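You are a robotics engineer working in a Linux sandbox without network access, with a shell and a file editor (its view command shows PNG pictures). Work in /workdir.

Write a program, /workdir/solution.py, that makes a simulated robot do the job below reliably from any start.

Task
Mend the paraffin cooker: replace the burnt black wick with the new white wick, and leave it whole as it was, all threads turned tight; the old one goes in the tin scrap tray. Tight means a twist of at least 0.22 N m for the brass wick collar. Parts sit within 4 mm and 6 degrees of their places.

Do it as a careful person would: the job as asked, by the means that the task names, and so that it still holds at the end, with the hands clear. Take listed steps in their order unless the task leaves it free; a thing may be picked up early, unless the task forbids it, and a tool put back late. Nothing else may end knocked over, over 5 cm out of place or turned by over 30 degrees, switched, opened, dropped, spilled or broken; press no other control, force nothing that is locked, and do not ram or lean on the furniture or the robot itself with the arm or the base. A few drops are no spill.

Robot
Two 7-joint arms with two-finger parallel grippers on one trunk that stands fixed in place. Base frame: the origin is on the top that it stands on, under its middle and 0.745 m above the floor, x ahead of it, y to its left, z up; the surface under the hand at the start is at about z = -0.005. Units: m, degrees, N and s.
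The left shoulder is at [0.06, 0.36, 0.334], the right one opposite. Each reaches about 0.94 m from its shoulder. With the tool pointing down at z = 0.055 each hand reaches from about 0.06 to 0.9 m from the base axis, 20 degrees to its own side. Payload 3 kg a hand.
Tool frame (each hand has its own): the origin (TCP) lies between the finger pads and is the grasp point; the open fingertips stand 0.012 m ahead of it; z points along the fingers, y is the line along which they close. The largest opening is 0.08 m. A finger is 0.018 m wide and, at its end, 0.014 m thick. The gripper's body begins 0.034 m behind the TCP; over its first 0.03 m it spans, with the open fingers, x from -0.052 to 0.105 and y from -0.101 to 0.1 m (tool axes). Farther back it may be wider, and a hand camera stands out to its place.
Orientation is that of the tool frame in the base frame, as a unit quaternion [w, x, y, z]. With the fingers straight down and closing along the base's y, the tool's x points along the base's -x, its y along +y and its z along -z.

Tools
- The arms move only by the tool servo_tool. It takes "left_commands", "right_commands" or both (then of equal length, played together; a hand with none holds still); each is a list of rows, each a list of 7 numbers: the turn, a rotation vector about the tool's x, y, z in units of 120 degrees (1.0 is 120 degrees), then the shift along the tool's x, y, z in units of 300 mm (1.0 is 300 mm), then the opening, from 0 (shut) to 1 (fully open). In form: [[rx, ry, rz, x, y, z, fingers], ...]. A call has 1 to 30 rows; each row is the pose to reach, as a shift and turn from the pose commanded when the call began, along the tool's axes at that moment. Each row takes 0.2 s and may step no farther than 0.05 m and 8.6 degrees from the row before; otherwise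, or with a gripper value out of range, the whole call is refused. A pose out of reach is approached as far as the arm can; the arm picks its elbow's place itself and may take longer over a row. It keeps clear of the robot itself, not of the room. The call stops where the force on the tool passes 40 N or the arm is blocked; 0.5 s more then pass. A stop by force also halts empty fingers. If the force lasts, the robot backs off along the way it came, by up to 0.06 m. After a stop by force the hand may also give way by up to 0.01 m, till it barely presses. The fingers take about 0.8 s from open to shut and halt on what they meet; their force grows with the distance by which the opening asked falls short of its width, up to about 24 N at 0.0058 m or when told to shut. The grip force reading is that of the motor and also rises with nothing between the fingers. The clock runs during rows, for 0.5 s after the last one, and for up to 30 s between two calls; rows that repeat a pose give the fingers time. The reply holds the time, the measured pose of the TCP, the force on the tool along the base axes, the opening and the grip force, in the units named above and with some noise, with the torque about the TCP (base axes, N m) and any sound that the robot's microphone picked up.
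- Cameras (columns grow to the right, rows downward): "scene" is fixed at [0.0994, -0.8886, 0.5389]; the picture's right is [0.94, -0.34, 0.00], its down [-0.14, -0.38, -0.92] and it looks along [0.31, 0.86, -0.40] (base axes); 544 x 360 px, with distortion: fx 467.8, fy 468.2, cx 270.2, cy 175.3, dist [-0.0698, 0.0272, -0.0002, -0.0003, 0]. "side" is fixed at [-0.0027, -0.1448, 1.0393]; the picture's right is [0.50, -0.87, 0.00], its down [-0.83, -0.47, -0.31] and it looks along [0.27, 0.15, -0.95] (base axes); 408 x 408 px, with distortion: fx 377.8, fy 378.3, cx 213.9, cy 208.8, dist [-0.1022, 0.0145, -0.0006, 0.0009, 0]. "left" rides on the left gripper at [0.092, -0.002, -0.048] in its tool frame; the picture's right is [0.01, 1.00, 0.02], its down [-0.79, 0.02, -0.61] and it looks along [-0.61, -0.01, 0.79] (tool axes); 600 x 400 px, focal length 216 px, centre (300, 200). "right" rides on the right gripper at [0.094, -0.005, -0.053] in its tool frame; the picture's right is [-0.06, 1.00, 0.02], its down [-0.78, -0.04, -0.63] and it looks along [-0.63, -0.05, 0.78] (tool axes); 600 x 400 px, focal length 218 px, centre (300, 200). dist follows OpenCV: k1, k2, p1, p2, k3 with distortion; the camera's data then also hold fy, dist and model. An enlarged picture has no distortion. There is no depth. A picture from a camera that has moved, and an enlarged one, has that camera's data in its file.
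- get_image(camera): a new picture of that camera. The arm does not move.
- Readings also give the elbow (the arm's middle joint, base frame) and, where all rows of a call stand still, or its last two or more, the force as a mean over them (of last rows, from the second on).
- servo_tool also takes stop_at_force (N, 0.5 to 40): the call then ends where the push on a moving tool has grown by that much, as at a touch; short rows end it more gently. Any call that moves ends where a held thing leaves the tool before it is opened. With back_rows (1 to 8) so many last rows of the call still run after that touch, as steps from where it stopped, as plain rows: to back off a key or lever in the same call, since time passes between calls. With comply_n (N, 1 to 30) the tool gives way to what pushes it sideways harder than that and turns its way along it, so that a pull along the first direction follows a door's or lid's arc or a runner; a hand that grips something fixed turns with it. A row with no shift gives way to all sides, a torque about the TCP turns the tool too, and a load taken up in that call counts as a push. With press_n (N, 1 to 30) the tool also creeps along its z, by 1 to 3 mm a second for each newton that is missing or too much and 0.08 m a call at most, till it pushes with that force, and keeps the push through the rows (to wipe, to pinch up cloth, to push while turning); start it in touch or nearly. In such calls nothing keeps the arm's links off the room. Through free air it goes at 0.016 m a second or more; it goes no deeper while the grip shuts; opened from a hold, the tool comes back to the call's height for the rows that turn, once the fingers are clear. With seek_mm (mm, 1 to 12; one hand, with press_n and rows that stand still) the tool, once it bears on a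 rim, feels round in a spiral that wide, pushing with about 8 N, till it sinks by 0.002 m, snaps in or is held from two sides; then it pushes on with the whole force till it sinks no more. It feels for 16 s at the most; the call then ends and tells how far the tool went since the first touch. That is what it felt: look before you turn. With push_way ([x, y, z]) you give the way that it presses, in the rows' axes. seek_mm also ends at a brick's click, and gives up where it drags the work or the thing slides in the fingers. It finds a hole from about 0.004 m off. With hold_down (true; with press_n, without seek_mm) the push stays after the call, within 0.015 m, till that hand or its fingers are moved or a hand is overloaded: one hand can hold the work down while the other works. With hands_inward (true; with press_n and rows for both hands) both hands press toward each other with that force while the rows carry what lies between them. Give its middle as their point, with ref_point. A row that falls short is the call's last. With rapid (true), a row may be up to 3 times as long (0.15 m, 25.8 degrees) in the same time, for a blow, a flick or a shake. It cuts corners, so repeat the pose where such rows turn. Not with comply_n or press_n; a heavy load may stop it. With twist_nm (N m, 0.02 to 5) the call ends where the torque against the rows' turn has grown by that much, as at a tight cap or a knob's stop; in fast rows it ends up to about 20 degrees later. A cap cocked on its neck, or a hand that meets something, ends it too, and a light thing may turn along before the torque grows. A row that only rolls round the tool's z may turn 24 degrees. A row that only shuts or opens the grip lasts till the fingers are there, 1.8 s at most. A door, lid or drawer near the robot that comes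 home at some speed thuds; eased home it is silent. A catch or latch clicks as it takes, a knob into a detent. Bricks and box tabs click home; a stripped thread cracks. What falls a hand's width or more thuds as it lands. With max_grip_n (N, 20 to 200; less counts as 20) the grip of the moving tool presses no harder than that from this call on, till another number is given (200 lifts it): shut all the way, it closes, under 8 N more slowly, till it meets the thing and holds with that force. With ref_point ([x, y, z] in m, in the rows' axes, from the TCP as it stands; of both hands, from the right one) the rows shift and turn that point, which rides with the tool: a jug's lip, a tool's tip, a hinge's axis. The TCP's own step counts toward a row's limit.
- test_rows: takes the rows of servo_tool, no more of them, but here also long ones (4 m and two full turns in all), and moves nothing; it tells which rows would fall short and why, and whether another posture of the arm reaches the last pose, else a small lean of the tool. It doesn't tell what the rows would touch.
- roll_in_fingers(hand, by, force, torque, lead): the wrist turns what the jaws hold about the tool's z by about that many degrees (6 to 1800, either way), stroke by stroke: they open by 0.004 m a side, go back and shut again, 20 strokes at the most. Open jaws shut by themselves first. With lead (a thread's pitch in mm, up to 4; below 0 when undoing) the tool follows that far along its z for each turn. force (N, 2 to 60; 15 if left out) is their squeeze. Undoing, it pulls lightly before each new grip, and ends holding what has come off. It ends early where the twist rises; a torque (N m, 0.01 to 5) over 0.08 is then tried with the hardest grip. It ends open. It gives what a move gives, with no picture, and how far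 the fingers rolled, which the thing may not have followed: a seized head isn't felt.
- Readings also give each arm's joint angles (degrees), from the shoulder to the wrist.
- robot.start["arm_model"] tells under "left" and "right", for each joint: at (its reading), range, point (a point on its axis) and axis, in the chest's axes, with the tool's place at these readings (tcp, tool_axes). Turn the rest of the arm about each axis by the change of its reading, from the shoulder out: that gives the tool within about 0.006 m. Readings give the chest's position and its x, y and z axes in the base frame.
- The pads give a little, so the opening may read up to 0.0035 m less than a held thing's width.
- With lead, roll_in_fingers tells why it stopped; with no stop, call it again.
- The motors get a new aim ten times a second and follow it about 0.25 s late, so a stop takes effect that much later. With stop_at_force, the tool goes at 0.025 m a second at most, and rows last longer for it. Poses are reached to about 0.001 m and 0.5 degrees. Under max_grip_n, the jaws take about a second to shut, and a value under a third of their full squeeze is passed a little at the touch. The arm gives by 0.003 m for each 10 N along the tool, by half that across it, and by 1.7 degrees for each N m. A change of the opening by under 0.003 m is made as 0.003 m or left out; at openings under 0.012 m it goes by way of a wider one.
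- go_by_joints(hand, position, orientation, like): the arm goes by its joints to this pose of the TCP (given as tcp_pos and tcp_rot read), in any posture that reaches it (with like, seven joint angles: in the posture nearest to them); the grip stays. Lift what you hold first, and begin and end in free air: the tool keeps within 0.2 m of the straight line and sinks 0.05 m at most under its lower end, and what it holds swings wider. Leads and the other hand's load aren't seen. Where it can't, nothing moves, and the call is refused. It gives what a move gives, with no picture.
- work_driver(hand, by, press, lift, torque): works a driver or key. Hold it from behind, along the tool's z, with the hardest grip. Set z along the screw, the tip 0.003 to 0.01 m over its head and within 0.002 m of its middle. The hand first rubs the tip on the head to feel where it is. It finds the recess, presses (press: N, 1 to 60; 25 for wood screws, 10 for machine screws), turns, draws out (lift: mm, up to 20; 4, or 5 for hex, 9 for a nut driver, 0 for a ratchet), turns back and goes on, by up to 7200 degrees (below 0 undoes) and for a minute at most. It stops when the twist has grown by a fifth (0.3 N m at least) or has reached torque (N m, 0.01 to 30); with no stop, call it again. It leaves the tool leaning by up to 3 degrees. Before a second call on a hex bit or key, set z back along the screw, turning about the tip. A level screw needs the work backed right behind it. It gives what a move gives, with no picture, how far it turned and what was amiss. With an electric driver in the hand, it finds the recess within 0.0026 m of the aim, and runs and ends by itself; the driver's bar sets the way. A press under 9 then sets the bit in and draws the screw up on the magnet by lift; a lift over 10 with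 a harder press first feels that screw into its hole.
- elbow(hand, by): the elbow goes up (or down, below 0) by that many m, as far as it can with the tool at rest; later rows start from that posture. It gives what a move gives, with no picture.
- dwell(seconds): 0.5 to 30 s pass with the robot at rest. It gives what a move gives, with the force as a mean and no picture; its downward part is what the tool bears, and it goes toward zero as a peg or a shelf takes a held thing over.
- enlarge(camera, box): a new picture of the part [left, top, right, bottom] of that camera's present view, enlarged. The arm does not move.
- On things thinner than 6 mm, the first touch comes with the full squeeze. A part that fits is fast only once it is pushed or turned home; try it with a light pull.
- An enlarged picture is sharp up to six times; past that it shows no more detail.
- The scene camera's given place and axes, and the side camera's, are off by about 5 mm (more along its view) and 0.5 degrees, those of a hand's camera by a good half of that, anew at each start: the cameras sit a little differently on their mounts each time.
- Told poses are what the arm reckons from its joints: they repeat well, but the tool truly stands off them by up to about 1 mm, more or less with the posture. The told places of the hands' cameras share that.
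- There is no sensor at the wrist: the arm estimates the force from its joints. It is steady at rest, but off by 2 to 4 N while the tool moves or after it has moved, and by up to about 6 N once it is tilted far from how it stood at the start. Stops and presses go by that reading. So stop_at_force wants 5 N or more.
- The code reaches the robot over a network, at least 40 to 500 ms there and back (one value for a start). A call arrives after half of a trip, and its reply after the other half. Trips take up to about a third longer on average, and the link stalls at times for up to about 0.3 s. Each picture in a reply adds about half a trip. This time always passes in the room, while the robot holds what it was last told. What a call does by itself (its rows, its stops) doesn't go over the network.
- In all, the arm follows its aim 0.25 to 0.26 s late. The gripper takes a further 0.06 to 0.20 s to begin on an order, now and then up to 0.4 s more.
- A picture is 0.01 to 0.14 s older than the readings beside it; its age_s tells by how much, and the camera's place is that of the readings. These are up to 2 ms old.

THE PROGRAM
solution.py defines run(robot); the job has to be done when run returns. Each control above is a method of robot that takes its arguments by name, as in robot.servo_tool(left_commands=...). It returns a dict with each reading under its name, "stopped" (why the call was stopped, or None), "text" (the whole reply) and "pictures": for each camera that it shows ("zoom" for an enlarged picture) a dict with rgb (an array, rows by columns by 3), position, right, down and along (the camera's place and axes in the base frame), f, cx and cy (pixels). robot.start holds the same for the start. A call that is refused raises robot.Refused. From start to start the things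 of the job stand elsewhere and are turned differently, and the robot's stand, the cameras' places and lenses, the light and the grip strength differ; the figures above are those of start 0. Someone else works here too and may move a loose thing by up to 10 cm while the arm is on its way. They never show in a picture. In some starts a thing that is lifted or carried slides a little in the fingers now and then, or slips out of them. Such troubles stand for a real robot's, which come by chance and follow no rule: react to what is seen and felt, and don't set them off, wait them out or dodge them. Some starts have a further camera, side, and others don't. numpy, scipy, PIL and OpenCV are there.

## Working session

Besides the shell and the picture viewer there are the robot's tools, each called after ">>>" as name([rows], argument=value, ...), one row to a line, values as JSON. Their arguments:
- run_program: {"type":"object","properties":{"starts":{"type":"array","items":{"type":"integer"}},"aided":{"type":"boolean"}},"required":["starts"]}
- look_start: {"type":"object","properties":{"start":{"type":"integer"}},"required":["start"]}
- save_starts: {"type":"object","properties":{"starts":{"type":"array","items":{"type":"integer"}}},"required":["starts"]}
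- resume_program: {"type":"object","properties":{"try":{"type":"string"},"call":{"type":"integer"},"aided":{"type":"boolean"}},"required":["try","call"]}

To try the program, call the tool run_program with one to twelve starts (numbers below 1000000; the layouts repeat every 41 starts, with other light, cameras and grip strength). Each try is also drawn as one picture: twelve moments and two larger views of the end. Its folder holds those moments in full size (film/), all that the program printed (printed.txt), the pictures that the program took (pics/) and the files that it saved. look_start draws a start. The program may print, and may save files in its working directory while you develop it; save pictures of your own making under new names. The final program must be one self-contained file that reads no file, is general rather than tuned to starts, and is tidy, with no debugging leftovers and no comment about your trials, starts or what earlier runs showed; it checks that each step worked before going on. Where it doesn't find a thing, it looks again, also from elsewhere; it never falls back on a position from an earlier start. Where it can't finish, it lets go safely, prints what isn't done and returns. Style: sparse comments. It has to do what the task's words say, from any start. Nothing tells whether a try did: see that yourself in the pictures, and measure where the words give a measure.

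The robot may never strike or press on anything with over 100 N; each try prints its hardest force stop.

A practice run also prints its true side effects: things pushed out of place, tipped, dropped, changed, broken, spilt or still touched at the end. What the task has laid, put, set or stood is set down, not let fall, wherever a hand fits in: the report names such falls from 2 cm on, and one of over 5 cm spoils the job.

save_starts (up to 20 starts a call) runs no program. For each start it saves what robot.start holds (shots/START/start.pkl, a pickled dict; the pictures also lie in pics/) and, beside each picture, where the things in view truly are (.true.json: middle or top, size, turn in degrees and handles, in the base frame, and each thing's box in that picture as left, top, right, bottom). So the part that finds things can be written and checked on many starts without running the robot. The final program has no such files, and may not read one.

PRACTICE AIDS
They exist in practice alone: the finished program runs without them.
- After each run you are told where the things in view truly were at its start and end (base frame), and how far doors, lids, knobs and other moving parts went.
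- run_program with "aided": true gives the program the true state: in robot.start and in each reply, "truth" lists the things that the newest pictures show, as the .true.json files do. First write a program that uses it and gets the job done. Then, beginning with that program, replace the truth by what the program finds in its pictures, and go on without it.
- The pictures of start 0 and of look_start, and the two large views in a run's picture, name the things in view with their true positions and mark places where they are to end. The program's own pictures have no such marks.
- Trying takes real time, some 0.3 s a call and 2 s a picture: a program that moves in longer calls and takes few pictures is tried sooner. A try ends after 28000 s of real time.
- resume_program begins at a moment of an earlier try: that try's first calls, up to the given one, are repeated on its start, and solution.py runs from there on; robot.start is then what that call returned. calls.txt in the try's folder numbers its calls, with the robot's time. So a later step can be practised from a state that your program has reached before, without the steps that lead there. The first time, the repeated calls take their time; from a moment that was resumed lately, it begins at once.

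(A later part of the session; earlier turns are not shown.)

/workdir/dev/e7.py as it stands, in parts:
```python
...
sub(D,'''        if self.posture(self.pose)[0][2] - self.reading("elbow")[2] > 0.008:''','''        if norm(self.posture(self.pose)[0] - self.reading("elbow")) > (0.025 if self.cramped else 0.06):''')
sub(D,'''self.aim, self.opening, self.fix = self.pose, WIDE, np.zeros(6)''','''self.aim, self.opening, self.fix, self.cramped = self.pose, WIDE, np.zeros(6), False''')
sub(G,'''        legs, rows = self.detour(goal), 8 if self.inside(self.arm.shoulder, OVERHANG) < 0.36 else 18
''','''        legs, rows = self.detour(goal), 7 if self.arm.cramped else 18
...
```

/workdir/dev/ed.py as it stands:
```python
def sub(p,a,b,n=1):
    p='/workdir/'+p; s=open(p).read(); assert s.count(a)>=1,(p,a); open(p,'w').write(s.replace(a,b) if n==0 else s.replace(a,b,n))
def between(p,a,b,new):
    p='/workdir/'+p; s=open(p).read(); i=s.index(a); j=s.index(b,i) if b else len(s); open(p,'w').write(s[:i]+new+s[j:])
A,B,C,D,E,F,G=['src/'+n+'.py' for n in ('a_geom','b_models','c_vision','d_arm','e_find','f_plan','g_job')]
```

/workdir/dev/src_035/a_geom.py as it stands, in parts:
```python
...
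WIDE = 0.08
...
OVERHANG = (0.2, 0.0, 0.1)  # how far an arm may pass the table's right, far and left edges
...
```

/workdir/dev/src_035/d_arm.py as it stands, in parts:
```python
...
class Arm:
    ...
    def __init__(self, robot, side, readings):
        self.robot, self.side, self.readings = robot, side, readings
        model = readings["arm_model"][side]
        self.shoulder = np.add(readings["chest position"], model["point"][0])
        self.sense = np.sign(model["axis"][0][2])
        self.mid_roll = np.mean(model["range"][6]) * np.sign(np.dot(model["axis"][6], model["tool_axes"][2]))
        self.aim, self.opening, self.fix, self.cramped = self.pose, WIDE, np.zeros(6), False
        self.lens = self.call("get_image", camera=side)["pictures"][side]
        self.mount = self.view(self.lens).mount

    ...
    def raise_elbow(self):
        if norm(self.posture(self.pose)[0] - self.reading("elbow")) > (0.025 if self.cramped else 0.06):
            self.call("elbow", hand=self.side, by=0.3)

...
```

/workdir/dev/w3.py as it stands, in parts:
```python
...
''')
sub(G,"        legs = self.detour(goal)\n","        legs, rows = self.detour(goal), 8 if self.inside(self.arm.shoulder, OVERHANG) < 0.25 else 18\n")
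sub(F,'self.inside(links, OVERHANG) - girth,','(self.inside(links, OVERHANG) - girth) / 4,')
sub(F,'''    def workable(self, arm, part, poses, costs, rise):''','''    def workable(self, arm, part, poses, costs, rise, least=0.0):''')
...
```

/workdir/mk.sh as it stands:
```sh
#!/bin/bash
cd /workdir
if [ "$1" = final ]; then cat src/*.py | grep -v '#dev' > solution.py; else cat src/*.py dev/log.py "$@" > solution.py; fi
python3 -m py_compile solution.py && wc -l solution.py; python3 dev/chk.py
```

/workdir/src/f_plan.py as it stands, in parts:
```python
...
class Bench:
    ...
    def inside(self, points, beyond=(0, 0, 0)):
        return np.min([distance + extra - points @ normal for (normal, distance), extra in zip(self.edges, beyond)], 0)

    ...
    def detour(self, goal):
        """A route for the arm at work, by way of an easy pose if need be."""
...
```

```bash
cd /workdir && cat src/g_job.py
```

```text
# ---------------------------------------------------------------- the job

class Looker(Bench):
    """Keeps the bench's record true to what the cameras show."""

    def go(self, goal):
        legs, rows = self.detour(goal), 7 if self.arm.cramped else 18
        if legs is None: note('NO WAY', np.round(self.arm.polar(goal), 2)); state(self, 999)  #dev
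        for pose, bulge in legs or ():
            if self.arm.move(pose, 0.025 if self.load else 0.036, bulge, rows):
                self.balk(goal)
        if legs is None:
            self.balk(goal)
        self.follow()

    def balk(self, pose):
        self.shunned.append((self.arm, pose))
        raise Again

    def follow(self):
        if self.load:
            self.load.pose = self.arm.pose @ inv(self.grip)

    def rest(self, arm):
        self.arm = arm
        self.go(self.resting_pose(arm))
        arm.idle = arm.bodies(arm.pose)

    def use(self, arm):
        if arm is not self.arm:
            self.rest(self.arm)
            self.arm = arm

    def tour(self, count, point, distance, but, frame=None):
        """Pictures of the point from so many sides."""
        seen, views = [], []
        while len(views) < count and len(seen) < 5:
            pose = self.vantage(point, distance, but, seen)
            if pose is None:
                break
            seen.append(pose)
            try:
                self.go(pose)
            except Lost:
                raise
            except Again:
                continue
            views.append(self.arm.look(frame))
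        return views

    def pictures(self, *where, count=3):
        """A tour by the arm at work and, if that shows too little, by the other."""
        views = self.tour(count, *where)
        if len(views) < count and not self.load:
            self.use(self.partner(self.arm))
            views += self.tour(count - len(views), *where)
        return views

    def size_up(self, cooker):
        for body in (self.tank, self.fittings, *self.parts):
            body.scale = cooker.scale
        self.tank.pose = self.fittings.pose = cooker.pose
        for part in self.built[2:]:
            part.pose = self.seat(part)

    def orient(self, views):
        """Set the tank's axes by its filler cap; the seats stay turned as they are."""
        others = self.covers(self.fittings)
        found = fit(views, swivel(views, self.fittings, 180, others), (0, 0, 0, 0, 0, 2), others) if views else None
        if found and match(views, found, others, 0.001) > match(views, self.fittings, others, 0.001):
            for part in (self.stand, self.casing):
                part.yaw = wrap(bearing((inv(found.pose) @ self.seat(part))[:, 0]), 360 / part.folds)
            self.tank.pose = self.fittings.pose = found.pose
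        note('orient', match(views, self.fittings, others, 0.001), self.stand.yaw, self.casing.yaw, off('tank', self.tank))  #dev

    def overview(self):
        """From high up, roughly: the cooker, the leaflet and the table's edges."""
        views = [arm.look() for arm in self.arms]
        for ahead, height, pitch in ((0.33, 0.45, 28), (0.38, 0.42, 38), (0.3, 0.52, 20)):
            for arm in self.arms:
                arm.move(raised(arm.pose, 0.4))
                arm.move(shift(ahead, arm.pose[1, 3], height) @ facing(0, pitch))
                arm.idle = arm.bodies(arm.pose)
            views += [arm.look() for arm in self.arms]
            cooker = calibrate(views[2:], Body(COOKER, find_cooker(views[2:]), 1.03), 0.04, 0.05)
            others = [cooker, Body(MOUNTS)]
            self.leaflet = find_leaflet(views, cooker.pose[:3, 3], others)
            note('overview', match(views[2:], cooker, (), 0.002), match(views, self.leaflet, others, 0.002))  #dev
            if min(match(views[2:], cooker, (), 0.002), match(views, self.leaflet, others, 0.002)) > 0.3:
                self.size_up(cooker)
                feet = np.vstack([cooker.skin, self.leaflet.skin]) * [1, 1, 0] + self.level * UP
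                self.edges = find_table(views, feet, others + [self.leaflet])
                return views
        raise Trouble("the cooker and its leaflet aren't in sight")

    def survey(self):
        views, close = self.overview(), []
        for arm in self.arms:
            arm.cramped = self.inside(arm.shoulder, OVERHANG) < 0.36
        self.rest(self.arms[1])
        for arm in self.arms:
            self.use(arm)
            close += self.tour(3, self.stand.middle, 0.26, self.built)
        cooker = calibrate(views[2:] + close, Body(COOKER, self.tank.pose, self.tank.scale), 0.01, 0.015)
        self.size_up(cooker)
        for part in (self.stand, self.casing):
            others = self.covers(part)
            part.pose = fit(close, swivel(close, part, 180 / part.folds, others), (0, 0, 0, 0, 0, 2), others).pose
            part.yaw = bearing((inv(self.tank.pose) @ part.pose)[:, 0])
        self.orient(close)
        cooker = calibrate(views[2:] + close, joined(*self.built), 0, 0)
        note('cooker', match(close, cooker), self.stand.yaw, self.casing.yaw, [e[1] for e in self.edges])  #dev
        if match(close, cooker) < 0.45:
            raise Trouble("the cooker doesn't look as expected")
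        self.size_up(cooker)
        for body in (self.tray, self.wick):
            guess = next(self.search(views + close, body, cooker.middle, 0.56), (0, body.at(cooker.pose)))[1]
            self.put(body, guess)
            if not self.confirm(body, guess):
                self.find(body)
        self.book()

    def settle(self, views, body, guess):
        """The guess at a thing's place, made to fit the pictures, and how well it does."""
        others = self.whole(body)[1]
        if body in self.parts:
            found = anyhow(views, guess, others)
            flat = on_level(views, found.rested(self.level), 0.004, others, 0.001)
            propped = abs(found.nearest(others)) < 0.004 and found.skin[:, 2].min() > self.level - 0.004
            if not propped or match(views, flat, others) > match(views, found, others) - 0.06:
                found = flat
            if found.nearest(others) < -0.004:
                return 0, found
        else:
            found = on_level(views, guess, 0.016, others)
        if body is self.tank:
            fittings = swivel(views, self.fittings.at(found.pose), 60, others + [self.tank.at(found.pose)])
            found = on_level(views, found.at(fittings.pose), 0, others)
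        if body is self.tray:
            found = stretch(views, found, others, 0.05)
        shown, full = (sum(len(view.outline(found, others, framed)[0]) for view in views) for framed in (True, False))
        mark = min(match(views, found, others), match([view.without(others) for view in views], found, others) + 0.18)
        return mark * min(shown / max(full, 1) * max(len(views) / 1.3, 2), 1), found

    def haunts(self, body, near, step):
        """Sets of turns and spots at which a thing may be: on the table, on the cooker or propped up."""
        table = self.spots(step, 0.035 if body is self.tray else 0.008, body)
        yield turns("z", bearing(body.pose[:, 0]) + np.arange(0, 360 / body.folds if body.folds > 1 else 1, 12)), table
        if body in self.parts:
            disc, every = grid(span(0.09, step), span(0.09, step), [0]), tipped(range(0, 181, 12))
            deck = self.tank.world(48 * UP) + disc
            yield tipped(body.rests), np.vstack([table, deck[norm(disc) < 0.09]])
            heights = np.arange(0, 0.125, step)
            yield every, np.vstack([deck[norm(disc) < (0.025 if z else 0.09)] + z * UP for z in heights])
            yield every, grid(span(0.14, step), span(0.14, step), [self.level]) + near * [1, 1, 0]

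    def search(self, views, body, near, reach):
        """Where the pictures may have a thing and how well, one place after another."""
        whole, others = self.whole(body)
        if body in self.parts and self.aboard(body) and match(views, body.at(self.seat(body)), others, 0.002) > SURE:
            yield self.settle(views, body, body.at(self.seat(body)))
        wiped, step, guesses = [view.without(others) for view in views[:4]], max(0.004, 0.1 * body.radius), []
        for ways, spots in self.haunts(body, near, step):
            spots = spots[norm((spots - near)[:, :2]) < reach]
            poses, scores = scan(wiped, whole, ways, spots, step / 2, others)
            hits = [whole.at(poses[k]) for k in peaks(spots, scores, 20, min(0.02, reach / 4))]
            hits = [hit for hit in hits if body not in self.parts or hit.nearest(others) > -2 * step]
            guesses = sorted(guesses + [self.settle(views, body, hit) for hit in hits[:3]], key=lambda guess: guess[0])
            searched(body, views, guesses[::-1])  #dev
            if guesses and guesses[-1][0] > 0.3:
                yield guesses[-1]
                guesses = [guess for guess in guesses if norm(guess[1].middle - guesses[-1][1].middle) > 0.01]
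        yield from (guess for guess in guesses[-1:] if guess[0] > 0.2)

    def confirm(self, body, guess):
        """Go close to where a thing seems to be and record how it lies, if it is thereabouts."""
        before = body.at(body.pose)
        self.put(body, guess)
        near = [body, self.tray] + self.built * self.aboard(body)
        views = self.pictures(guess.middle, 0.13 + 1.3 * body.radius, near, self.frame(guess))
        nearby = self.search(views, body, guess.middle, 0.03)
        tries = views and itertools.chain([self.settle(views, body, guess)], nearby)
        found = next((found for mark, found in tries if mark > SURER.get(body.shape, SURE)), before)
        confirmed(self, body, views, guess if found is before else found, match(views, found, self.whole(body)[1]) * (found is not before))  #dev
        self.put(body, found)
        if found is not before and body in self.parts:
            self.sort_out(body)
        return found is not before

    def sort_out(self, part):
        """Tell from its pose whether a part is on its seat, in the tray or well out of the way."""
        off = inv(self.seat(part)) @ part.pose
        part.seated = (norm(off[:2, 3]) < 0.003 and abs(off[2, 3]) < (0.008 if part is self.collar else 0.0025)
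                       and tilt(off) < 4 and not (part.folds and abs(wrap(bearing(off[:, 0]), 360 / part.folds)) > 5))
        part.away = part is self.burnt and np.all(abs(self.tray.local(part.middle)) < [45, 35, 34])
        if part.seated:
            part.pose = self.seat(part)
        elif tilt(part.pose) < 4 and apart(part.rested(self.level).pose, part.pose) < 0.004:
            part.pose = part.rested(self.level).pose
            if part is not self.burnt:
                part.away = norm(part.middle - self.tank.middle) > part.radius + 0.22

    def find(self, body):
        """Look for a thing round its last place and then farther off."""
        last, near = body.middle, 0.21 + 1.3 * body.radius
        around = np.vstack([np.r_[last[:2], self.level] + r * way(np.arange(30, 390, 60)) for r in (0.22, 0.45)])
        around = around[(self.inside(around) > 0) & (around[:, 0] > 0)]
        for point, distance in [(last, near), (last, near + 0.11)] + [(point, near + 0.06) for point in around]:
            for _, guess in self.search(self.pictures(point, distance, self.covers()), body, point, 0.8 * distance):
                if self.confirm(body, guess):
                    return
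        raise Trouble("something that the job needs is nowhere to be seen")

    def see(self, body, view=None, reach=0.012):
        """Bring a thing's place up to date from a close picture."""
        view = view or self.arm.look(self.frame(body))
        body = self.tank if body in self.built else body
        whole, others = self.whole(body)
        found = on_level([view], whole, reach, others, 0.001 * (body is self.tank))
        mark = match([view], found, others)
        seen(self, view, body, whole, found, mark, others)  #dev
        if mark < (SURE if body in self.parts and not body.away else 0.3):
            raise Again(body)
        self.put(body, found)

    def see_seated(self, part, views, sure=SURE):
        others = self.covers(part)
        found = fit(views, part, (0.0004, 0.0004, 0.0004, 0.5, 0.5, 0.5), others, reaches=(0.001, 0.0005))
        note('  seated', part.name, match(views, found, others), len(views[0].outline(part, others)[0]), apart(found.pose, part.pose) * 1000, off(part.name, part))  #dev
        return match(views, found, others) > sure and norm(found.middle - part.middle) < 0.0025

    def see_collar(self, stroke=0):
        """The collar's height and, by the filler cap, how far the tank has followed a stroke."""
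        view = self.arm.look(self.frame(self.tank))
        self.see(self.tank, view, 0.006)
        if stroke:
            others = self.covers(self.fittings)
            cap = swivel([view], self.fittings.at(self.tank.pose @ rot("z", -stroke / 2)), abs(stroke) / 2 + 8, others)
            cap = fit([view], cap, (0, 0, 0, 0, 0, 2), others)
            note('  cap', match([view], cap, others, 0.001), bearing(cap.pose[:, 0]))  #dev
            if match([view], cap, others, 0.001) < 0.3:
                raise Again(self.tank)
            self.move_cooker(cap.pose)
        others = self.covers(self.collar)
        collar = slide([view], self.collar.at(shift(z=0.006) @ self.seat(self.collar)), (0, 0, 0.008), others)
        self.collar.pose = fit([view], collar, (0.0003, 0.0003, 0.002, 0, 0, 0), others).pose
        note('  cap z', (self.collar.pose - self.seat(self.collar))[2, 3] * 1000, match([view], self.collar, others))  #dev

    def frame(self, *bodies):
        """Points that a picture of these things should take in."""
        bodies = [body for body in bodies if body]
        bodies += [self.tank] * any(body in self.built for body in bodies)
        return np.vstack([body.skin + 0.012 * way(a) for body in bodies for a in (0, 120, 240)])

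    def see_load(self, view):
        """The load can slide and swing between the pads."""
        self.follow()
        tool, others, found = self.arm.pose, self.covers(self.load), self.load
        for step, angle, count in ((0.002, 4, 7), (0.0007, 1.3, 3)):
            moves = [shift(x, 0, z) @ rot("y", a) for x, z, a in grid(*[span(count, 1)] * 3) * [step, step, angle]]
            found = best_move([view], found, tool @ np.array(moves) @ inv(tool), 0.7 * step, others)
        found = fit([view], found, (0.002, 0.0003, 0.002, 0.1, 2, 0.1), others, tool)
        kept = fit([view], self.load, (0.0004, 0.0003, 0.0004, 0.1, 1, 0.1), others, tool)
        found = likelier([view], kept, found, others)
        held(self, view, found, match([view], found, others), found is kept)  #dev
        self.grip = inv(found.pose) @ tool
        self.follow()


class Mender(Looker):
    def __init__(self, arms):
        super().__init__(arms)
        self.part, self.clear, self.fumbles = self.stand, 0.0, 0
        self.screwed, self.tight = 0.0, False

    @property
    def collar_rise(self):
        return (self.collar.pose - self.seat(self.collar))[2, 3]

    def creep(self, goal, force, pace=0.005):
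        if self.arm.move(goal, pace, stop_at_force=force):
            self.balk(goal)
        self.follow()

    def approach(self, part, grip):
        """Bring the open fingers round the part."""
        expected, out = part.pose, part.way_out(part.pose @ grip)
        self.go(shift(*part.rise() * out) @ part.pose @ grip)
        self.see(part)
        if apart(expected, part.pose) > 0.008:
            raise Again
        self.arm.jaws(part.opening)
        for distance in (part.rise() - 0.01, 0):
            self.creep(shift(*distance * out) @ part.pose @ grip, 9)

    def clasp(self, part):
        self.arm.jaws(0)
        if not -0.0055 < self.arm.width - part.thick < (0.007 if part.awkward else 0.0025):
            raise Again(part)

    def take(self, part, grip):
        arm, rise = self.arm, part.rise(self.aboard(part))
        self.approach(part, grip)
        if part is self.collar and part.seated:
            self.unscrew()
            grip = inv(part.pose) @ arm.pose
        else:
            self.clasp(part)
        x, _, z = (inv(part.pose @ grip) @ arm.pose)[:3, 3]
        self.load, self.grip, part.seated = part, grip @ shift(x, 0, z), False
        self.fumbles, self.clear = 0, arm.pose[2, 3] + rise
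        self.creep(shift(z=rise) @ arm.aim, 25)

    def lower(self, part, goal, base):
        """Carry the load to its goal, which moves with the base, and bring it down there."""
        arm, seating = self.arm, base is self.tank
        relative = inv(base.pose) @ goal if base else None
        heights = [part.rise(seating)] + seating * [part.metres(part.snug) + 0.008]
        self.go(shift(z=heights[0]) @ goal @ self.grip)
        self.clear = arm.pose[2, 3]
        for height in heights:
            self.creep(shift(z=height) @ goal @ self.grip, 8)
            view = arm.look(self.frame(part, base))
            self.see_load(view)
            if base:
                self.see(base, view)
                goal = base.pose @ relative
            above = shift(z=height - 0.005) @ goal @ self.grip
            if apart(arm.pose, above) > 0.015:
                raise Again
            self.creep(above, 8, 0.004)
        short = (0.009 if part is self.collar else 0.003) if seating else 0.018 if part.awkward else 0.005
        for feel in (False, True)[:1 + seating]:
            if feel:
                arm.feel_way_in()
            else:
                arm.move(goal @ self.grip, 0.002, stop_at_force=7)
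            self.follow()
            self.see_load(arm.look(self.frame(part, base)))
            note('down', part.name, (part.pose - goal)[:3, 3] * 1000, tilt(part.pose), 'FELT' * feel)  #dev
            if (part.pose - goal)[2, 3] < short and tilt(inv(goal) @ part.pose) < (12 if part.awkward else 5):
                return goal
        self.balk(arm.pose)

    def let_go(self):
        arm, part = self.arm, self.part
        self.load = self.grip = None
        arm.jaws(arm.opening or max(part.opening, arm.width + 0.006))
        arm.move(shift(*(part.rise() + 0.01) * part.way_out(arm.pose)) @ arm.aim, 0.015)
        arm.jaws(WIDE)

    def carry(self, part, base=None):
        """Move the part onto the tank, into the tray or, with no base, out of the way."""
        if self.load and (self.load is not part or self.fumbles > 1):
            part, base = self.load, None
        part, base, arm, grip, goal = self.choose(part, base)
        note('==', part.name, name_of(base), arm.side, round(180 - tilt(grip)), goal[:2, 3], 'AWKWARD' * part.awkward, round(tilt(part.pose)), '->', round(tilt(goal)), round(time.process_time()))  #dev
        self.use(arm)
        self.part = part
        if not self.load:
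            self.take(part, grip)
            if apart(grip, self.grip) > 0.005:
                return
        goal = self.lower(part, goal, base)
        self.load = self.grip = None
        part.seated, part.away = base is self.tank, base is (self.tray if part is self.burnt else None)
        part.pose = self.seat(part) if part.seated else goal
        part.places.append(part.middle)
        if part.seated and part is self.collar:
            return self.start_thread()
        self.let_go()
        if tilt(goal) > 1:
            return self.missing.append(part)
        view = arm.look(self.frame(part))
        self.see(part, view)
        if part.seated:
            shown = [part] + [sleeve for sleeve in self.parts[3:5] if sleeve.seated and not self.spreader.seated]
            self.missing += [each for each in self.parts if each in shown and not self.see_seated(each, [view])]

    def twist(self, degrees, firmness=0.0, phase=0.0):
        """A clockwise stroke on the collar, bearing down with that share of the grip's force.

        Returns how far the hand and the tank turned. The fingers end open.
        """
        arm, collar, before = self.arm, self.collar, self.tank.pose
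        point = collar.world(collar.tips * UP) + 0.012 * UP
        if norm(point[:2] - arm.aim[:2, 3]) < 0.0015:
            point[:2] = arm.aim[:2, 3]
        yaws = self.swing(point)
        degrees = np.clip(degrees + phase, -np.ptp(yaws), np.ptp(yaws))
        yaws = yaws[abs(yaws - degrees - yaws.mean()) < np.ptp(yaws) / 2 + 1]
        caps = np.array([self.tank.at(before @ rot("z", -t * degrees)).world(CAP) for t in (0, 0.5, 1)]) - point
        start = shift(*point) @ facing(yaws[np.argmin(way(yaws) @ caps[0])])
        self.turn_to(start @ rot("z", phase))
        self.clasp(collar)
        push, degrees = firmness * arm.reading("finger_force"), degrees - phase
        arm.roll(degrees, 8 if abs(degrees) > 25 else 2, -LEAD * degrees / 360, push)
        note('stroke', degrees, push, None)  #dev
        arm.jaws(collar.opening)
        self.turn_to(shift(z=0.1 if np.any(caps @ start[:3, 0] < -0.015) else 0.004) @ start)
        self.see_collar(degrees)
        return degrees, wrap(bearing((inv(self.tank.pose) @ before)[:, 0]) - degrees / 2) + degrees / 2

    def turn_to(self, pose):
        """Swing the open fingers round the collar."""
        arm = self.arm
        if (arm.move(raised(arm.aim, pose[2, 3]), 0.02) or arm.roll(arm.yaw - arm.polar(pose)[3], 20, stop_at_force=15)
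                or arm.move(raised(pose, arm.aim[2, 3])) or arm.move(pose, 0.005, stop_at_force=10)):
            raise Again
        arm.raise_elbow()

    def face_tank(self, heading):
        """Lift the tank a little by its tight collar and turn it."""
        for _ in range(4):
            off = wrap(bearing(self.tank.pose[:, 0]) - heading)
            if abs(off) > 6:
                self.twist(off, -0.25)

    def unscrew(self):
        """Turn the collar till it comes free, and end holding it."""
        self.see_collar()
        yaw, turned_by, tries = self.arm.yaw, 1200 * (self.collar_rise > 0.004), 0
        while turned_by < 1150 or not self.comes_free(yaw):
            if turned_by > 2500 or tries > 8:
                raise Trouble("the collar doesn't come off")
            if not turned_by:
                self.face_tank(self.heading)
                self.twist(-20, 0.4, -4.5 * (tries % 5))
                tries += 1
            stroke, spun = self.twist(-200 if turned_by else -40)
            turned_by = turned_by - stroke if spun > -10 else 0

    def comes_free(self, yaw):
        """Lift the collar a little and see whether the tank stays behind."""
        arm, collar = self.arm, self.collar
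        low = shift(*collar.world(collar.tips * UP) + 0.012 * UP) @ facing(yaw)
        self.turn_to(low)
        self.clasp(collar)
        arm.move(shift(z=0.006) @ low, 0.002, stop_at_force=8)
        self.see_collar()
        if self.collar_rise > 0.0075:
            return True
        arm.move(low, 0.002, stop_at_force=15)
        arm.jaws(collar.opening)
        return False

    def start_thread(self):
        arm = self.arm
        self.tight, self.screwed = False, np.clip(arm.yaw - self.swing(arm.pose[:3, 3])[0], 0, 190)
        arm.roll(self.screwed, 8, -LEAD * self.screwed / 360, 6)
        arm.jaws(self.collar.opening)

    def tighten(self):
        """Screw the collar down till it drags the tank round, which takes more than the twist asked for."""
        collar, spun = self.collar, 0
        if self.arm.opening == WIDE:
            _, _, arm, grip, _ = self.choose(collar, None)
            self.use(arm)
            self.part = collar
            self.approach(collar, grip)
        while spun < 4 and self.screwed < 1700:
            stroke, followed = self.twist(np.clip(850 - self.screwed, 56, 190), 0.15)
            self.screwed, spun = self.screwed + stroke, max(spun + followed - 1, 0)
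        if self.collar_rise > 0.002:
            self.let_go()
            return self.carry(collar)
        self.face_tank(self.heading + 8)
        spun = 0
        for phase in np.arange(14) * 9 % 22.5:
            spun += self.twist(12, 0.35, phase)[1]
            if spun > 10:
                break
        if spun > 3 or any(self.resists() for _ in range(3)):
            self.tight = abs(wrap(bearing(self.tank.pose[:, 0]) - self.heading)) < 22
            self.let_go()

    def resists(self):
        self.clasp(self.collar)
        stopped = self.arm.roll(12, 1.5, twist_nm=0.3)
        self.arm.jaws(self.collar.opening)
        return stopped

    def inspect(self):
        """Look the finished cooker and the tray over."""
        views = self.pictures(self.spreader.middle, 0.24, self.built, self.frame(self.stand), count=2)
        if views:
            self.see(self.tank, views[0])
            self.missing += [part for part in self.parts[:3] if not self.see_seated(part, views, 0.3)]
        for view in self.pictures(self.burnt.middle, 0.2, [self.burnt], self.frame(self.tray), count=1):
            self.see(self.tray, view)
            self.see(self.burnt, view)
            self.sort_out(self.burnt)
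        return self.burnt.away and not self.missing

    def back_off(self, event):
        """Get the hand free after a setback, and note what to look for."""
        self.follow()
        self.fumbles += 1
        self.missing += event.args
        if isinstance(event, Lost):
            self.missing.append(self.part)
            self.load = None
            if not self.part.seated:
                self.part.pose = self.part.fallen(self.level, self.covers(self.part)).pose
                self.ghosts = [self.part.solid.at(self.part.pose)]
        if self.load:
            self.arm.move(raised(self.arm.pose, self.clear), 0.005)
            self.follow()
        elif self.arm.opening < WIDE:
            self.let_go()

    def undone(self):
        """What is left to do, in order, as (words, action)."""
        left = list(itertools.dropwhile(lambda part: part.seated and (self.tight or part is not self.collar),
                                        [self.wick] + self.parts[5::-1]))
        jobs = [(f"take off the {part.name}", functools.partial(self.carry, part))
                for part in left[:0:-1] if not part.away]
        if not self.burnt.away:
            jobs.append(("put the burnt wick in the tray", functools.partial(self.carry, self.burnt, self.tray)))
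        for part in left:
            if part is not left[0] or not part.seated:
                jobs.append((f"fit the {part.name}", functools.partial(self.carry, part, self.tank)))
            if part is self.collar:
                jobs.append(("tighten the collar", self.tighten))
        return jobs

    def work(self):
        """One step of the job; true once it is all done."""
        if not self.booked:
            self.survey()
        elif self.missing:
            self.find(self.missing[0])
            self.missing, self.ghosts = [body for body in self.missing if body is not self.missing[0]], []
        elif self.heading is None and self.parts[4].away:
            self.orient(self.pictures(self.tank.middle, 0.24, self.built, self.frame(self.tank), count=2))
            self.heading = bearing(self.tank.pose[:, 0])
        elif self.undone():
            self.undone()[0][1]()
        else:
            return self.inspect()

    def leave(self):
        """Put down what is held and take the hands away."""
        if self.load:
            self.carry(self.load)
        elif self.arm.opening < WIDE:
            self.let_go()
        if self.edges:
            self.rest(self.arm)
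        return True

    def persist(self, step, most):
        event = None
        for _ in range(most):
            try:
                if event:
                    self.back_off(event)
                event = None
                if step():
                    return
            except Again as setback:
                again(self, self.part, setback)  #dev
                event = setback
        raise Trouble("too many steps went wrong")


def run(robot):
    readings = dict(robot.start)
    mender = Mender([Arm(robot, side, readings) for side in ("left", "right")])
    for step, most in ((mender.work, 90), (mender.leave, 4)):
        try:
            mender.persist(step, most)
        except Trouble as trouble:
            print(f"Stopped: {trouble}.")
    if mender.undone():
        print("Not done:", "; ".join(words for words, _ in mender.undone()) + ".")
```

```bash
cd /workdir && cat src/f_plan.py
```

```text
# ---------------------------------------------------------------- planning

class Bench:
    """What stands where, and how the arms get about among it."""

    def __init__(self, arms):
        self.arms, self.arm = arms, arms[-1]
        self.parts = cooker_parts()
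        self.stand, self.spreader, self.casing, _, _, self.collar, self.burnt, self.wick = self.parts
        self.wick.seated = False
        self.tank, self.fittings, self.tray = Body(TANK), Body(FITTINGS), Body(TRAY, shift(z=-1), folds=2)
        self.leaflet, self.edges, self.shunned, self.missing, self.booked = None, [], [], [], {}
        self.load, self.grip, self.heading, self.caution = None, None, None, 1
        self.ghosts = []  # where lost parts are likely to be

    @property
    def level(self):
        return self.tank.pose[2, 3]

    @property
    def built(self):
        return [self.tank, self.fittings] + [part for part in self.parts if part.seated]

    def partner(self, arm):
        return self.arms[arm is self.arms[0]]

    def seat(self, part):
        return self.tank.pose @ shift(z=part.metres(part.seat)) @ rot("z", part.yaw)

    def move_cooker(self, pose):
        """Its height is the measure of the table's, so the loose things follow in that."""
        change, rise, built = pose @ inv(self.tank.pose), shift(z=pose[2, 3] - self.level), self.built
        for body in (self.tank, self.fittings, self.tray, *self.parts):
            body.pose = (change if body in built else rise) @ body.pose

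    def whole(self, body):
        """A thing with all that is fixed to it, and what may hide it."""
        members = self.built if body is self.tank else [body]
        return joined(*members) if body is self.tank else body, self.covers(*members)

    def put(self, body, found):
        if body is self.tank:
            self.move_cooker(found.pose)
        body.pose, body.scale = found.pose, found.scale

    def aboard(self, part):
        return bool(norm(self.tank.local(part.middle)[:2]) < 45)

    def covers(self, *but):
        """What may hide a thing from a camera."""
        bodies = [self.tank, self.fittings, *self.parts, self.tray, self.leaflet, Body(MOUNTS)]
        return [body for body in bodies if body not in but]

    def obstacles(self, but=None):
        """Bodies, each with the berth to give it."""
        return ([(part.solid, 0.002 if part.seated else 0.008) for part in self.parts if part is not but]
                + [(body, 0.002) for body in (self.tank, self.fittings, self.tray) if body is not but]
                + [(self.leaflet, 0.015), (Body(MOUNTS), 0.008)])

    def inside(self, points, beyond=(0, 0, 0)):
        return np.min([distance + extra - points @ normal for (normal, distance), extra in zip(self.edges, beyond)], 0)

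    def room(self, arm, poses, opening, but=None, grip=None):
        """How far the arm keeps from all but one part, up to 0.03 m; with a grip, it carries that part."""
        points = place(poses, hand_points(opening))
        if grip is not None:
            load = place(poses, but.at(inv(grip)).skin)
            points = np.hstack([points, load, load - 0.02 * self.caution * UP])
        links, girth = arm.links(poses)
        bodies = self.obstacles(but) + [(body, 0.02) for body in self.partner(arm).idle + self.ghosts]
        gaps = [self.inside(points, OVERHANG), (self.inside(links, OVERHANG) - girth) / 2,
                3 * (points[..., 2] - self.level), links[..., 2] - self.level - girth]
        for body, berth in bodies:
            berth *= self.caution
            gaps += [body.gap(points, berth + 0.03) - berth, body.gap(links, 0.15) - girth - berth]
        return np.min([gap.min(1) for gap in gaps], 0)

    def route(self, arm, start, goal, part=None, grip=None):
        """Legs (pose, bulge) that lead from start to goal over and round the things."""
        ends, hand = np.array([start, goal]), (part.opening if part else WIDE, part, grip)
        at_ends, slack = self.room(arm, ends, *hand) - 0.001, min(arm.posture(ends)[3].min(), 0)
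        if at_ends[1] < -0.01:
            return None

        @functools.lru_cache(maxsize=None)
        def margin(leg, height, bulge):
            """The least room on a leg, leaving out what can't be helped near the ends."""
            a, b = (start, raised(start, height), raised(goal, height), goal)[leg:leg + 2]
            length = abs(arm.polar(a) - arm.polar(b)) @ [1, 0.009, 1, 0.002, 0.002, 0.002] + abs(bulge)
            poses = arm.between(a, b, np.linspace(0, 1, int(length / 0.025) + 2), bulge)
            if arm.posture(poses)[3].min() < slack - 0.008:
                return -1
            room = self.room(arm, poses, *hand)
            gone = norm(poses[:, None, :2, 3] - ends[:, :2, 3])
            return room[room < (at_ends + 0.1 * gone).min(1)].min(initial=1)

        ways = itertools.product(np.arange(ends[:, 2, 3].min(), 0.6, 0.025), span(0.15, 0.05), (0.015, 0.007, 0))
        for height, bulge, need in sorted(ways, key=lambda w: w[0] + abs(w[1]) / 2 - 20 * w[2]):
            if min(margin(0, height, 0), margin(2, height, 0)) >= 0 and margin(1, height, bulge) >= need:
                return [(raised(start, height), 0), (raised(goal, height), bulge), (goal, 0)]

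    def detour(self, goal):
        """A route for the arm at work, by way of an easy pose if need be."""
        arm, load = self.arm, (self.load, self.grip)
        legs = self.route(arm, arm.pose, goal, *load)
        for reach, share in itertools.product((0.42, 0.32, 0.52), (0.5, 0, 1)):
            if legs is None:
                _, angle, _, yaw, *_ = arm.polar(arm.pose) * (1 - share) + arm.polar(goal) * share
                via = shift(*arm.shoulder + reach * way(angle) + 0.06 * UP) @ facing(yaw)
                first, second = self.route(arm, arm.pose, via, *load), self.route(arm, via, goal, *load)
                legs = first and second and first + second
        return legs

    def workable(self, arm, part, poses, costs, rise, least=0.0):
        """The tool poses from which the hand can rise straight up, as (cost, index), cheapest first."""
        corners = hand_points(part.opening)[ConvexHull(hand_points(part.opening)).vertices]
        index = np.flatnonzero((poses[:, 2, :3] @ corners.T).min(1) + poses[:, 2, 3] > self.level + 0.0015)
        poses = poses[index]
        slack = np.minimum(arm.posture(poses)[3], arm.posture(shift(z=rise + 0.03) @ poses)[3])
        slack -= np.where((part is self.collar) & (poses[:, 2, 3] > self.level + 0.05), 0.02, 0.004) + least
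        costs = costs[index] + 8 * np.maximum(0.025 - slack, 0)
        failures = sum((np.exp(-norm((poses - T)[:, :2, 3]) / 0.1 - norm((poses - T)[:, :3, 0]))
                        for shy, T in self.shunned if shy is arm), 0 * costs)
        costs += 0.3 * failures
        order = np.array([k for k in np.argsort(costs) if slack[k] > 0 and failures[k] < 5.5 - 3 * self.caution])
        found, stages = [], [(shift(z=z) @ poses, part.opening) for z in (0, rise / 2, rise, rise + 0.03)]
        stages.append((shifts(part.rise() * part.way_out(poses)) @ poses, WIDE))
        for i in range(0, min(len(order), 1500), 24):
            some, room = order[i:i + 24], 1
            for stage, opening in stages:
                room = np.minimum(room, self.room(arm, stage[some], opening, part))
                some, room = some[room > least], room[room > least]
            found = sorted(found + list(zip(costs[some] + 15 * np.maximum(0.015 - room, 0), index[some])))
            while found and found[0][0] <= costs[order[i + 24:1500]].min(initial=np.inf):
                yield found.pop(0)

    def plan(self, part, places, costs, tilts=None):
        """The best arm, grip and goal. The places are poses for the part or, with tilts, spots to set it on."""
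        exact, lift = tilts is None, part.rise(self.aboard(part))
        if not len(places):
            return None
        if self.load:
            choices, lifted = [(0, self.arm, self.grip)], part.pose
        else:
            grips, dislike = part.grips()
            lifted = shift(z=lift) @ part.pose
            choices = [(cost + 0.05 * (arm is not self.arm), arm, grips[k]) for arm in self.arms
                       for cost, k in self.workable(arm, part, part.pose @ grips, dislike, lift)]
        if not exact:
            falls = [a if a < part.brinks[0] else 130 + abs(a - part.rests[1]) for a in np.abs(tilts)]
            costs = np.add.outer(costs, np.array(falls) / 25).ravel()
        best, plan, tried, goals, rise = np.inf, None, set(), places, part.rise(self.aboard(part.at(places[0])))
        for cost, arm, grip in sorted(choices, key=lambda choice: choice[0]):
            kind = (arm, *np.round(inv(grip)[:3, 2:], 3).ravel())
            if cost + costs.min() >= best or (kind in tried and not exact):
                continue
            tried.add(kind)
            if not exact:
                ways = turns("y", tilts) @ rot("z", 90 - bearing(grip[:, 1]))
                goals = (places[:, None] @ part.laid(ways)).reshape(-1, 4, 4)
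            levers = norm((goals @ (grip - shift(*part.at(np.eye(4)).middle)))[:, :2, 3]) * part.awkward
            fair = (cost + costs < best - 0.02) & (levers < 0.048)
            some, totals = goals[fair], cost + costs[fair]
            tops, outward = some[:, :2, 2], unit(some[:, :2, 3] - arm.shoulder[:2])
            totals += norm(tops) - dot(tops, outward)  # a lying part is easiest to right with its top outward
            totals += abs(arm.posture(some @ grip)[2] - arm.posture(lifted @ grip)[2]) / 1500
            ends = self.workable(arm, part, some @ grip, totals, rise, 0 if exact or part is self.burnt else 0.004)
            for total, k in itertools.islice(ends, 0, 40, 8):
                if total < best and self.route(arm, lifted @ grip, shift(z=rise) @ some[k] @ grip, part, grip):
                    best, plan = total, (arm, grip, some[k])
                if total >= best:
                    break
        return plan

    def spots(self, step, margin, but=None):
        """Places on the bare table."""
        spots = grid(np.arange(0.02, 0.9, step), np.arange(-0.9, 0.9, step), [self.level])
        spots = spots[self.inside(spots) > margin]
        return spots[np.min([body.gap(spots + 0.012 * UP, 0.2) for body, _ in self.obstacles(but)], 0) > margin]

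    def parking(self, part):
        """New places on the table where the part has room round it, and their costs."""
        spots = self.spots(0.04 if part.awkward else 0.025, part.radius + 0.02, part)
        tall, low = 0.13 if part.shape.skin[:, 2].max() > 40 else 0.07, part.awkward or part in self.parts[4:]

        def short(distance, gaps):
            return np.maximum(part.radius + distance - gaps, 0)

        fixed = [body.gap(spots + 0.012 * UP, 0.3) for body in self.covers(*self.parts)]
        costs = 0.3 * norm(spots - part.pose[:3, 3]) + 1.5 * np.maximum(0.22 - spots[:, 0], 0)
        costs += (1.5 + 3.5 * low) * short(0.17, np.min(fixed + [self.inside(spots, (1, 0, 0.05))], 0))
        costs += 8 * short(0.09, np.minimum(self.inside(spots), spots[:, 0]))
        costs += 20 * short(0.15, norm(spots - self.tank.pose[:3, 3]))
        for other in {self.tray, *self.parts} - {part, *self.built}:
            gaps = norm((spots - other.middle)[:, :2])
            costs += 2 * short(0.13, gaps - other.radius) + 4 * short(0.05, gaps - other.radius)
            costs += 20 * short(tall, gaps) * (other is self.tray or not other.away)
        for other, place in self.booked.items():
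            costs += 4 * short(tall + 0.07, norm(spots - place)) * (other is not part and self.burnt.seated)
        costs += sum(norm((spots - place)[:, :2]) < 0.05 for place in part.places)
        if part.awkward and tilt(part.pose) > 120:
            spots, costs = np.vstack([spots, spots + 0.014 * UP]), np.r_[costs, costs + 0.7]
        return turned(shifts(spots), costs, 24)

    def book(self):
        """Keep good places for the collar and the inner sleeve, which come off last and need the most room."""
        for part in self.parts[:6]:
            part.pose = shift(z=-1)
        for part in self.parts[5:3:-1]:
            part.pose = self.seat(part)
            part.pose = self.choose(part, None)[-1]
            self.booked[part] = part.pose[:3, 3]
        for part in self.parts[:6]:
            part.pose = self.seat(part)

    def goals(self, part, base):
        """Places, costs and tilts for plan()."""
        if base is self.tank:
            poses, costs = turned(self.seat(part)[None], [0.5 * (part is not self.wick)], part.folds or 24)
            return poses, costs * (np.arange(len(costs)) > 0) * (not part.awkward)
        if base is self.tray:
            spots = grid(span(0.018, 0.018), span(0.01, 0.01), [0.0035, 0.015])
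            tilts = np.r_[part.rests, -part.rests[1]] if part.awkward else [0]
            return *turned(self.tray.pose @ shifts(spots), norm(spots * [10, 10, 60]), 24), tilts
        return *self.parking(part), part.safe_tilts() if tilt(part.pose) > 30 else [0]

    def staging(self, part, base):
        """Poses on the table from which a hand can take the part to its base, found by planning backward."""
        pose, found = part.pose, []
        nearest = min(self.arms, key=lambda arm: norm(arm.shoulder - part.middle))
        for part.awkward in (False, True)[:1 + (tilt(pose) > 30 and part not in (self.collar, self.stand))]:
            places, costs = self.parking(part)
            costs += norm((places[:, :3, 3] - nearest.shoulder)[:, :2]) > 0.72
            part.pose = self.goals(part, base)[0][0]
            for _ in range(4 if part.awkward else 8):
                plan = self.plan(part, places, costs, [part.rests[1], -part.rests[1]] if part.awkward else [0])
                if not plan:
                    break
                found.append(plan[2])
                costs += 50 * (norm(places[:, :2, 3] - part.at(plan[2]).middle[:2]) < 0.045)
            part.pose = pose
        return turned(np.reshape(found, (-1, 4, 4)), 0.03 * np.arange(len(found)), part.folds or 24)

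    def moves(self, part, base):
        """What might be moved where, and by what kind of grip, to bring the part nearer its base; best first."""
        kinds = [part.awkward] if self.load else [False, True]
        for part.awkward in kinds:
            if base and not (part.awkward and part in (self.collar, self.stand)):
                yield part, base, self.goals(part, base)
        if base and not self.load:
            goals = self.staging(part, base)
            for part.awkward in kinds:
                yield part, None, goals
        for part.awkward in kinds:
            yield part, None, self.goals(part, None)
        for other in sorted(self.parts[:6], key=lambda other: norm(other.middle - part.middle)):
            if other.away and not self.load and norm(other.middle - part.middle) < other.radius + 0.13:
                other.awkward = False
                yield from [(other, None, self.goals(other, None))] * (len(other.places) < 3)

    def choose(self, part, base):
        """The first move that a hand can make, with a narrower berth if need be."""
        part.away = False
        for self.caution in (1, 0.2):
            for mover, target, goals in self.moves(part, base):
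                plan = self.plan(mover, *goals)
                if plan:
                    return mover, target, *plan
        raise Trouble(f"no hand can move the {part.name}")

    def vantage(self, point, distance, but, seen):
        """A tool pose that shows the point, unlike those it was seen from."""
        arm = self.arm
        poses = np.array([facing(yaw, pitch) for yaw in range(0, 360, 15) for pitch in (0, 18, 36)] * 3)
        extra = np.repeat([0, 0.06, 0.12], len(poses) // 3)
        cameras = poses @ arm.mount
        poses[:, :3, 3] = point - cameras[:, :3, 3] - (distance + extra[:, None]) * cameras[:, :3, 2]
        _, _, roll, slack = arm.posture(poses)
        costs = 3 * extra + abs(roll - arm.posture(arm.pose)[2]) / 1000
        for T in seen:
            costs += np.maximum(80 - norm(turn_of(inv(T) @ poses)), 0) / 100
        costs += np.any([body.hides((poses @ arm.mount)[:, :3, 3], point) for body in self.covers(*but)], 0)
        for k in np.argsort(costs):
            if (slack[k] > 0.025 and self.room(arm, poses[k:k + 1], WIDE, self.load, self.grip)[0] > 0.015
                    and self.route(arm, arm.pose, poses[k], self.load, self.grip)):
                return poses[k]

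    def resting_pose(self, arm):
        angles = np.sign(arm.shoulder[1]) * np.arange(50, -25, -10)
        poses = np.array([shift(*arm.shoulder + 0.3 * way(a) + 0.26 * UP) @ facing(a) for a in angles])
        return poses[np.argmax(np.minimum(self.room(arm, poses, WIDE), 0.01))]

    def swing(self, point):
        """The widest run of yaws through which the hand can turn round the collar."""
        arm, collar = self.arm, self.collar
        yaws = bearing(point - arm.shoulder) - arm.mid_roll + span(120, 10)
        poses = np.array([shift(*point + 0.002 * UP) @ facing(yaw) for yaw in yaws])
        runs, count = ndimage.label((arm.posture(poses)[3] > 0) & (self.room(arm, poses, collar.opening, collar) > 0))
        yaws = max((yaws[runs == k + 1] for k in range(count)), key=len, default=[])
        if len(yaws) < 4:
            raise Trouble("the hand has no room to turn the collar")
        return yaws[max(len(yaws) - 21, 0) // 2:][:21]


def turned(poses, costs, count):
    """Each pose at so many turns about its axis."""
    poses = poses[:, None] @ turns("z", np.arange(count) * 360 / count)
    return poses.reshape(-1, 4, 4), np.repeat(costs, count).astype(float)
```

```bash
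cd /workdir && export OMP_NUM_THREADS=1 && rm -rf dev/src_041 && cp -r src dev/src_041 && cd dev && python3 - <<'EOF'
from ed import *
sub(D, 'self.aim, self.opening, self.fix, self.cramped = self.pose, WIDE, np.zeros(6), False',
       'self.aim, self.opening, self.fix = self.pose, WIDE, np.zeros(6)\n        self.stride = 18  # rows between checks of the elbow; fewer beside a wall')
sub(D, '> (0.025 if self.cramped else 0.06):', '> max(self.stride / 300, 0.02):')
sub(G, '''        legs, rows = self.detour(goal), 7 if self.arm.cramped else 18
''', '''        legs = self.detour(goal)
''')
sub(G, '0.025 if self.load else 0.036, bulge, rows):', '0.025 if self.load else 0.036, bulge, self.arm.stride):')
sub(G, 'arm.cramped = self.inside(arm.shoulder, OVERHANG) < 0.36',
       'arm.stride = int(np.interp(self.inside(arm.shoulder, OVERHANG), [0.15, 0.25, 0.35, 0.4], [3, 7, 7, 18]))')
EOF
cd /workdir && ./mk.sh && grep -n "stride" src/*.py && cat dev/ev.sh && sed -n 1,200p dev/log.py
```

```text
2066 solution.py
src/d_arm.py:27:        self.stride = 18  # rows between checks of the elbow; fewer beside a wall
src/d_arm.py:150:        if norm(self.posture(self.pose)[0] - self.reading("elbow")) > max(self.stride / 300, 0.02):
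src/g_job.py:10:            if self.arm.move(pose, 0.025 if self.load else 0.036, bulge, self.arm.stride):
src/g_job.py:99:            arm.stride = int(np.interp(self.inside(arm.shoulder, OVERHANG), [0.15, 0.25, 0.35, 0.4], [3, 7, 7, 18]))
#!/bin/bash
# events of a run
for r in "$@"; do echo "## $r"; grep -E '^DROP|^Again|confirm|AWKWARD|^Stopped|NO WAY|REFUSED|leant|passed its limit|FELT' /workdir/runs/$r/log.txt | grep -vE 'confirm (tray|new wick|burnt wick).* m 0.[6-9].* tilt [01] scale.*tilt (0|None)$' | sed 's/ scale [0-9.]*//; s/\[\([0-9]*\), [0-9, ]*\]/v\1/; s/\. / /g; s/  */ /g; s/carry\///; s/\/move\/play\/send//' | cut -c1-130; done

# ---- development logging
import pickle, time, traceback, os, builtins
LOG = {'n': 0, 'truth': {}}
_LOGF = open('log.txt', 'w', buffering=1)
np.set_printoptions(precision=3, suppress=True, linewidth=200)
def note(*a):
    builtins.print(*[round(float(x), 2) if isinstance(x, (float, np.floating)) else x for x in a], file=_LOGF)
def print(*a):
    note(*a); builtins.print(*a)
TRUE = {'pot stand': 'black pot stand', 'flame spreader': 'flame spreader', 'casing': 'orange burner casing', 'outer sleeve': 'flanged outer sleeve',
        'inner sleeve': 'narrow inner sleeve', 'collar': 'brass wick collar', 'burnt wick': 'burnt black wick', 'new wick': 'new white wick',
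        'tank': 'green paraffin cooker tank', 'tray': 'tin scrap tray'}
def name_of(b):
    return None if b is None else getattr(b, 'name', None) or ('tray' if b.shape is TRAY else 'tank')
def off(name, b):
    t = LOG['truth'].get(TRUE.get(name))
    if not t or t['n'] < LOG['n']: return ''
    c = t.get('centre') or t['top']
    s = 'err %s' % np.round((b.middle[:2] - c[:2]) * 1000, 1)
    if 'foot_top_z' in t: s += ' z %.1f' % ((b.skin[:, 2].min() - t['foot_top_z'][0]) * 1000)
    if b.folds: s += ' yaw %.1f' % wrap(bearing(b.pose[:, 0]) - t['yaw'], 360 / b.folds)
    s += ' tilt %s' % t.get('tilt')
    k = LOG['truth'].get(TRUE['collar'])
    if name == 'tank' and k and k['n'] >= LOG['n']: s += ' tankyaw %d rel %d cz %s' % (t['yaw'], wrap(k['yaw'] - t['yaw']), k.get('foot_top_z'))
    return s
def paint(view, body, others, col):
    if not hasattr(view, 'im'): view.im = np.ascontiguousarray((255 * (view.rgb[..., ::-1] / 255.) ** 0.65).astype('u1'))
    for u in view.project(body.world(view.outline(body, others)[0][:, :3])) - 0.5:
        cv2.circle(view.im, (int(u[0] * 16), int(u[1] * 16)), 8, col, -1, cv2.LINE_AA, 4)
    cv2.imwrite('o%03d.jpg' % view.n, view.im[::-1, ::-1])
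def state(self, n):
    pickle.dump(dict(parts=[(p.pose, p.seated, p.yaw) for p in self.parts], flags=[(p.away, p.awkward) for p in self.parts], shunned=[(a.side, T) for a, T in self.shunned],
                     more=dict(heading=self.heading, tight=self.tight, screwed=self.screwed), tank=self.tank.pose, scale=self.tank.scale, tray=self.tray.pose, trayscale=self.tray.scale,
                     leaflet=(self.leaflet.pose, self.leaflet.scale), edges=self.edges, load=name_of(self.load), grip=self.grip,
                     arm=self.arm.side, fix=[a.fix for a in self.arms], readings={k: v for k, v in self.arm.readings.items() if k != 'pictures'}), open('s%03d.pkl' % n, 'wb'))
def seen(self, view, first, whole, found, mark, others):
    note('  see v%d' % view.n, name_of(first), 'm', mark, 'moved', np.round((found.pose - whole.pose)[:2, 3] * 1000, 1), turn_of(inv(whole.pose) @ found.pose)[2], off(name_of(first), found))
    paint(view, found, others, (0, 255, 255)); state(self, view.n)
def held(self, view, found, mark, kept):
    a, b = inv(self.arm.pose) @ found.pose, inv(self.grip)
    note('  held v%d' % view.n, 'm', mark, 'slip' if kept else 'SLIP', np.round((a - b)[:3, 3] * 1000, 1), np.round(turn_of(a @ inv(b)), 1), off(found.name, found))
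    paint(view, found, self.covers(self.load), (255, 255, 0)); state(self, view.n)
def confirmed(self, body, views, found, mark):
    note('  confirm', name_of(body), [v.n for v in views], 'm', mark, np.round(found.middle * 1000), 'tilt', round(tilt(found.pose)), 'scale', float(found.scale), off(name_of(body), found))
    for v in views: paint(v, found, self.whole(body)[1], (0, 255, 255))
    if views: state(self, views[-1].n)
def searched(body, views, guesses):
    note('search', name_of(body), [v.n for v in views[:1]], [(round(m, 2), np.round(g.middle * 1000).astype(int).tolist(), round(tilt(g.pose))) for m, g in guesses[:3]], round(time.process_time()))
def again(self, part, event):
    where = [f.name for f in traceback.extract_tb(event.__traceback__)][1:]
    note('Again', part.name, type(event).__name__, [name_of(b) for b in event.args], '/'.join(w for w in where[1:] if w[0] != '_'), round(self.arm.readings['clock']))
_call, _view, _send = Arm.call, Arm.view, Arm.send
def _call2(self, name, **a):
    r = _call(self, name, **a)
    t = r.get('truth') or []
    if isinstance(t, dict): t = t.get('things', [])
    if r.get('pictures'):
        for x in t: LOG['truth'][x['name']] = dict(x, n=LOG['n'] + 1)
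    ex = [l for l in r['text'].split('\n') if not l.startswith(('left_', 'right_', 'chest', 'clock', 'truth', 'stops so')) and not (l.startswith("['stops so") and len(l) < 50) and 'allow a turn' not in l]
    if ex and name not in ('get_image', 'enlarge'): note('      !', ' | '.join(l.split('; the commanded')[0] for l in ex))
    return r
def _view2(self, picture):
    v = _view(self, picture)
    LOG['n'] += 1; v.n = LOG['n']
    d = {k: w for k, w in picture.items() if k != 'rgb'}
    d.update(jpg=cv2.imencode('.png', picture['rgb'][..., ::-1])[1], side=self.side, pose=self.pose, width=self.width,
             fix=self.fix.copy(), T=dict(LOG['truth']), clock=self.readings['clock'])
    pickle.dump(d, open('v%03d.pkl' % v.n, 'wb'))
    return v
def _send2(self, steps, **o):
    try:
        return _send(self, steps, **o)
    finally:
        T = self.pose; q = self.polar(T); el, wr, roll, slack = self.posture(T)
        note('    %6.1f %s n%2d' % (self.readings['clock'], self.side[0], len(steps)), np.round(T[:3, 3] * 1000, 1), 'yaw %.1f lean %.1f %.1f' % (q[3], q[4], q[5]),
             'F', self.reading('ft_force'), 'tz %.2f' % self.reading('torque')[2], 'w %.1f %.0f' % (self.width * 1000, self.reading('finger_force')),
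             'el %.2f sl %.2f' % (norm(el - self.reading('elbow')), slack), ' '.join('%s=%s' % kv for kv in o.items() if kv[0] != 'push_way'))
Arm.call, Arm.view, Arm.send = _call2, _view2, _send2
```

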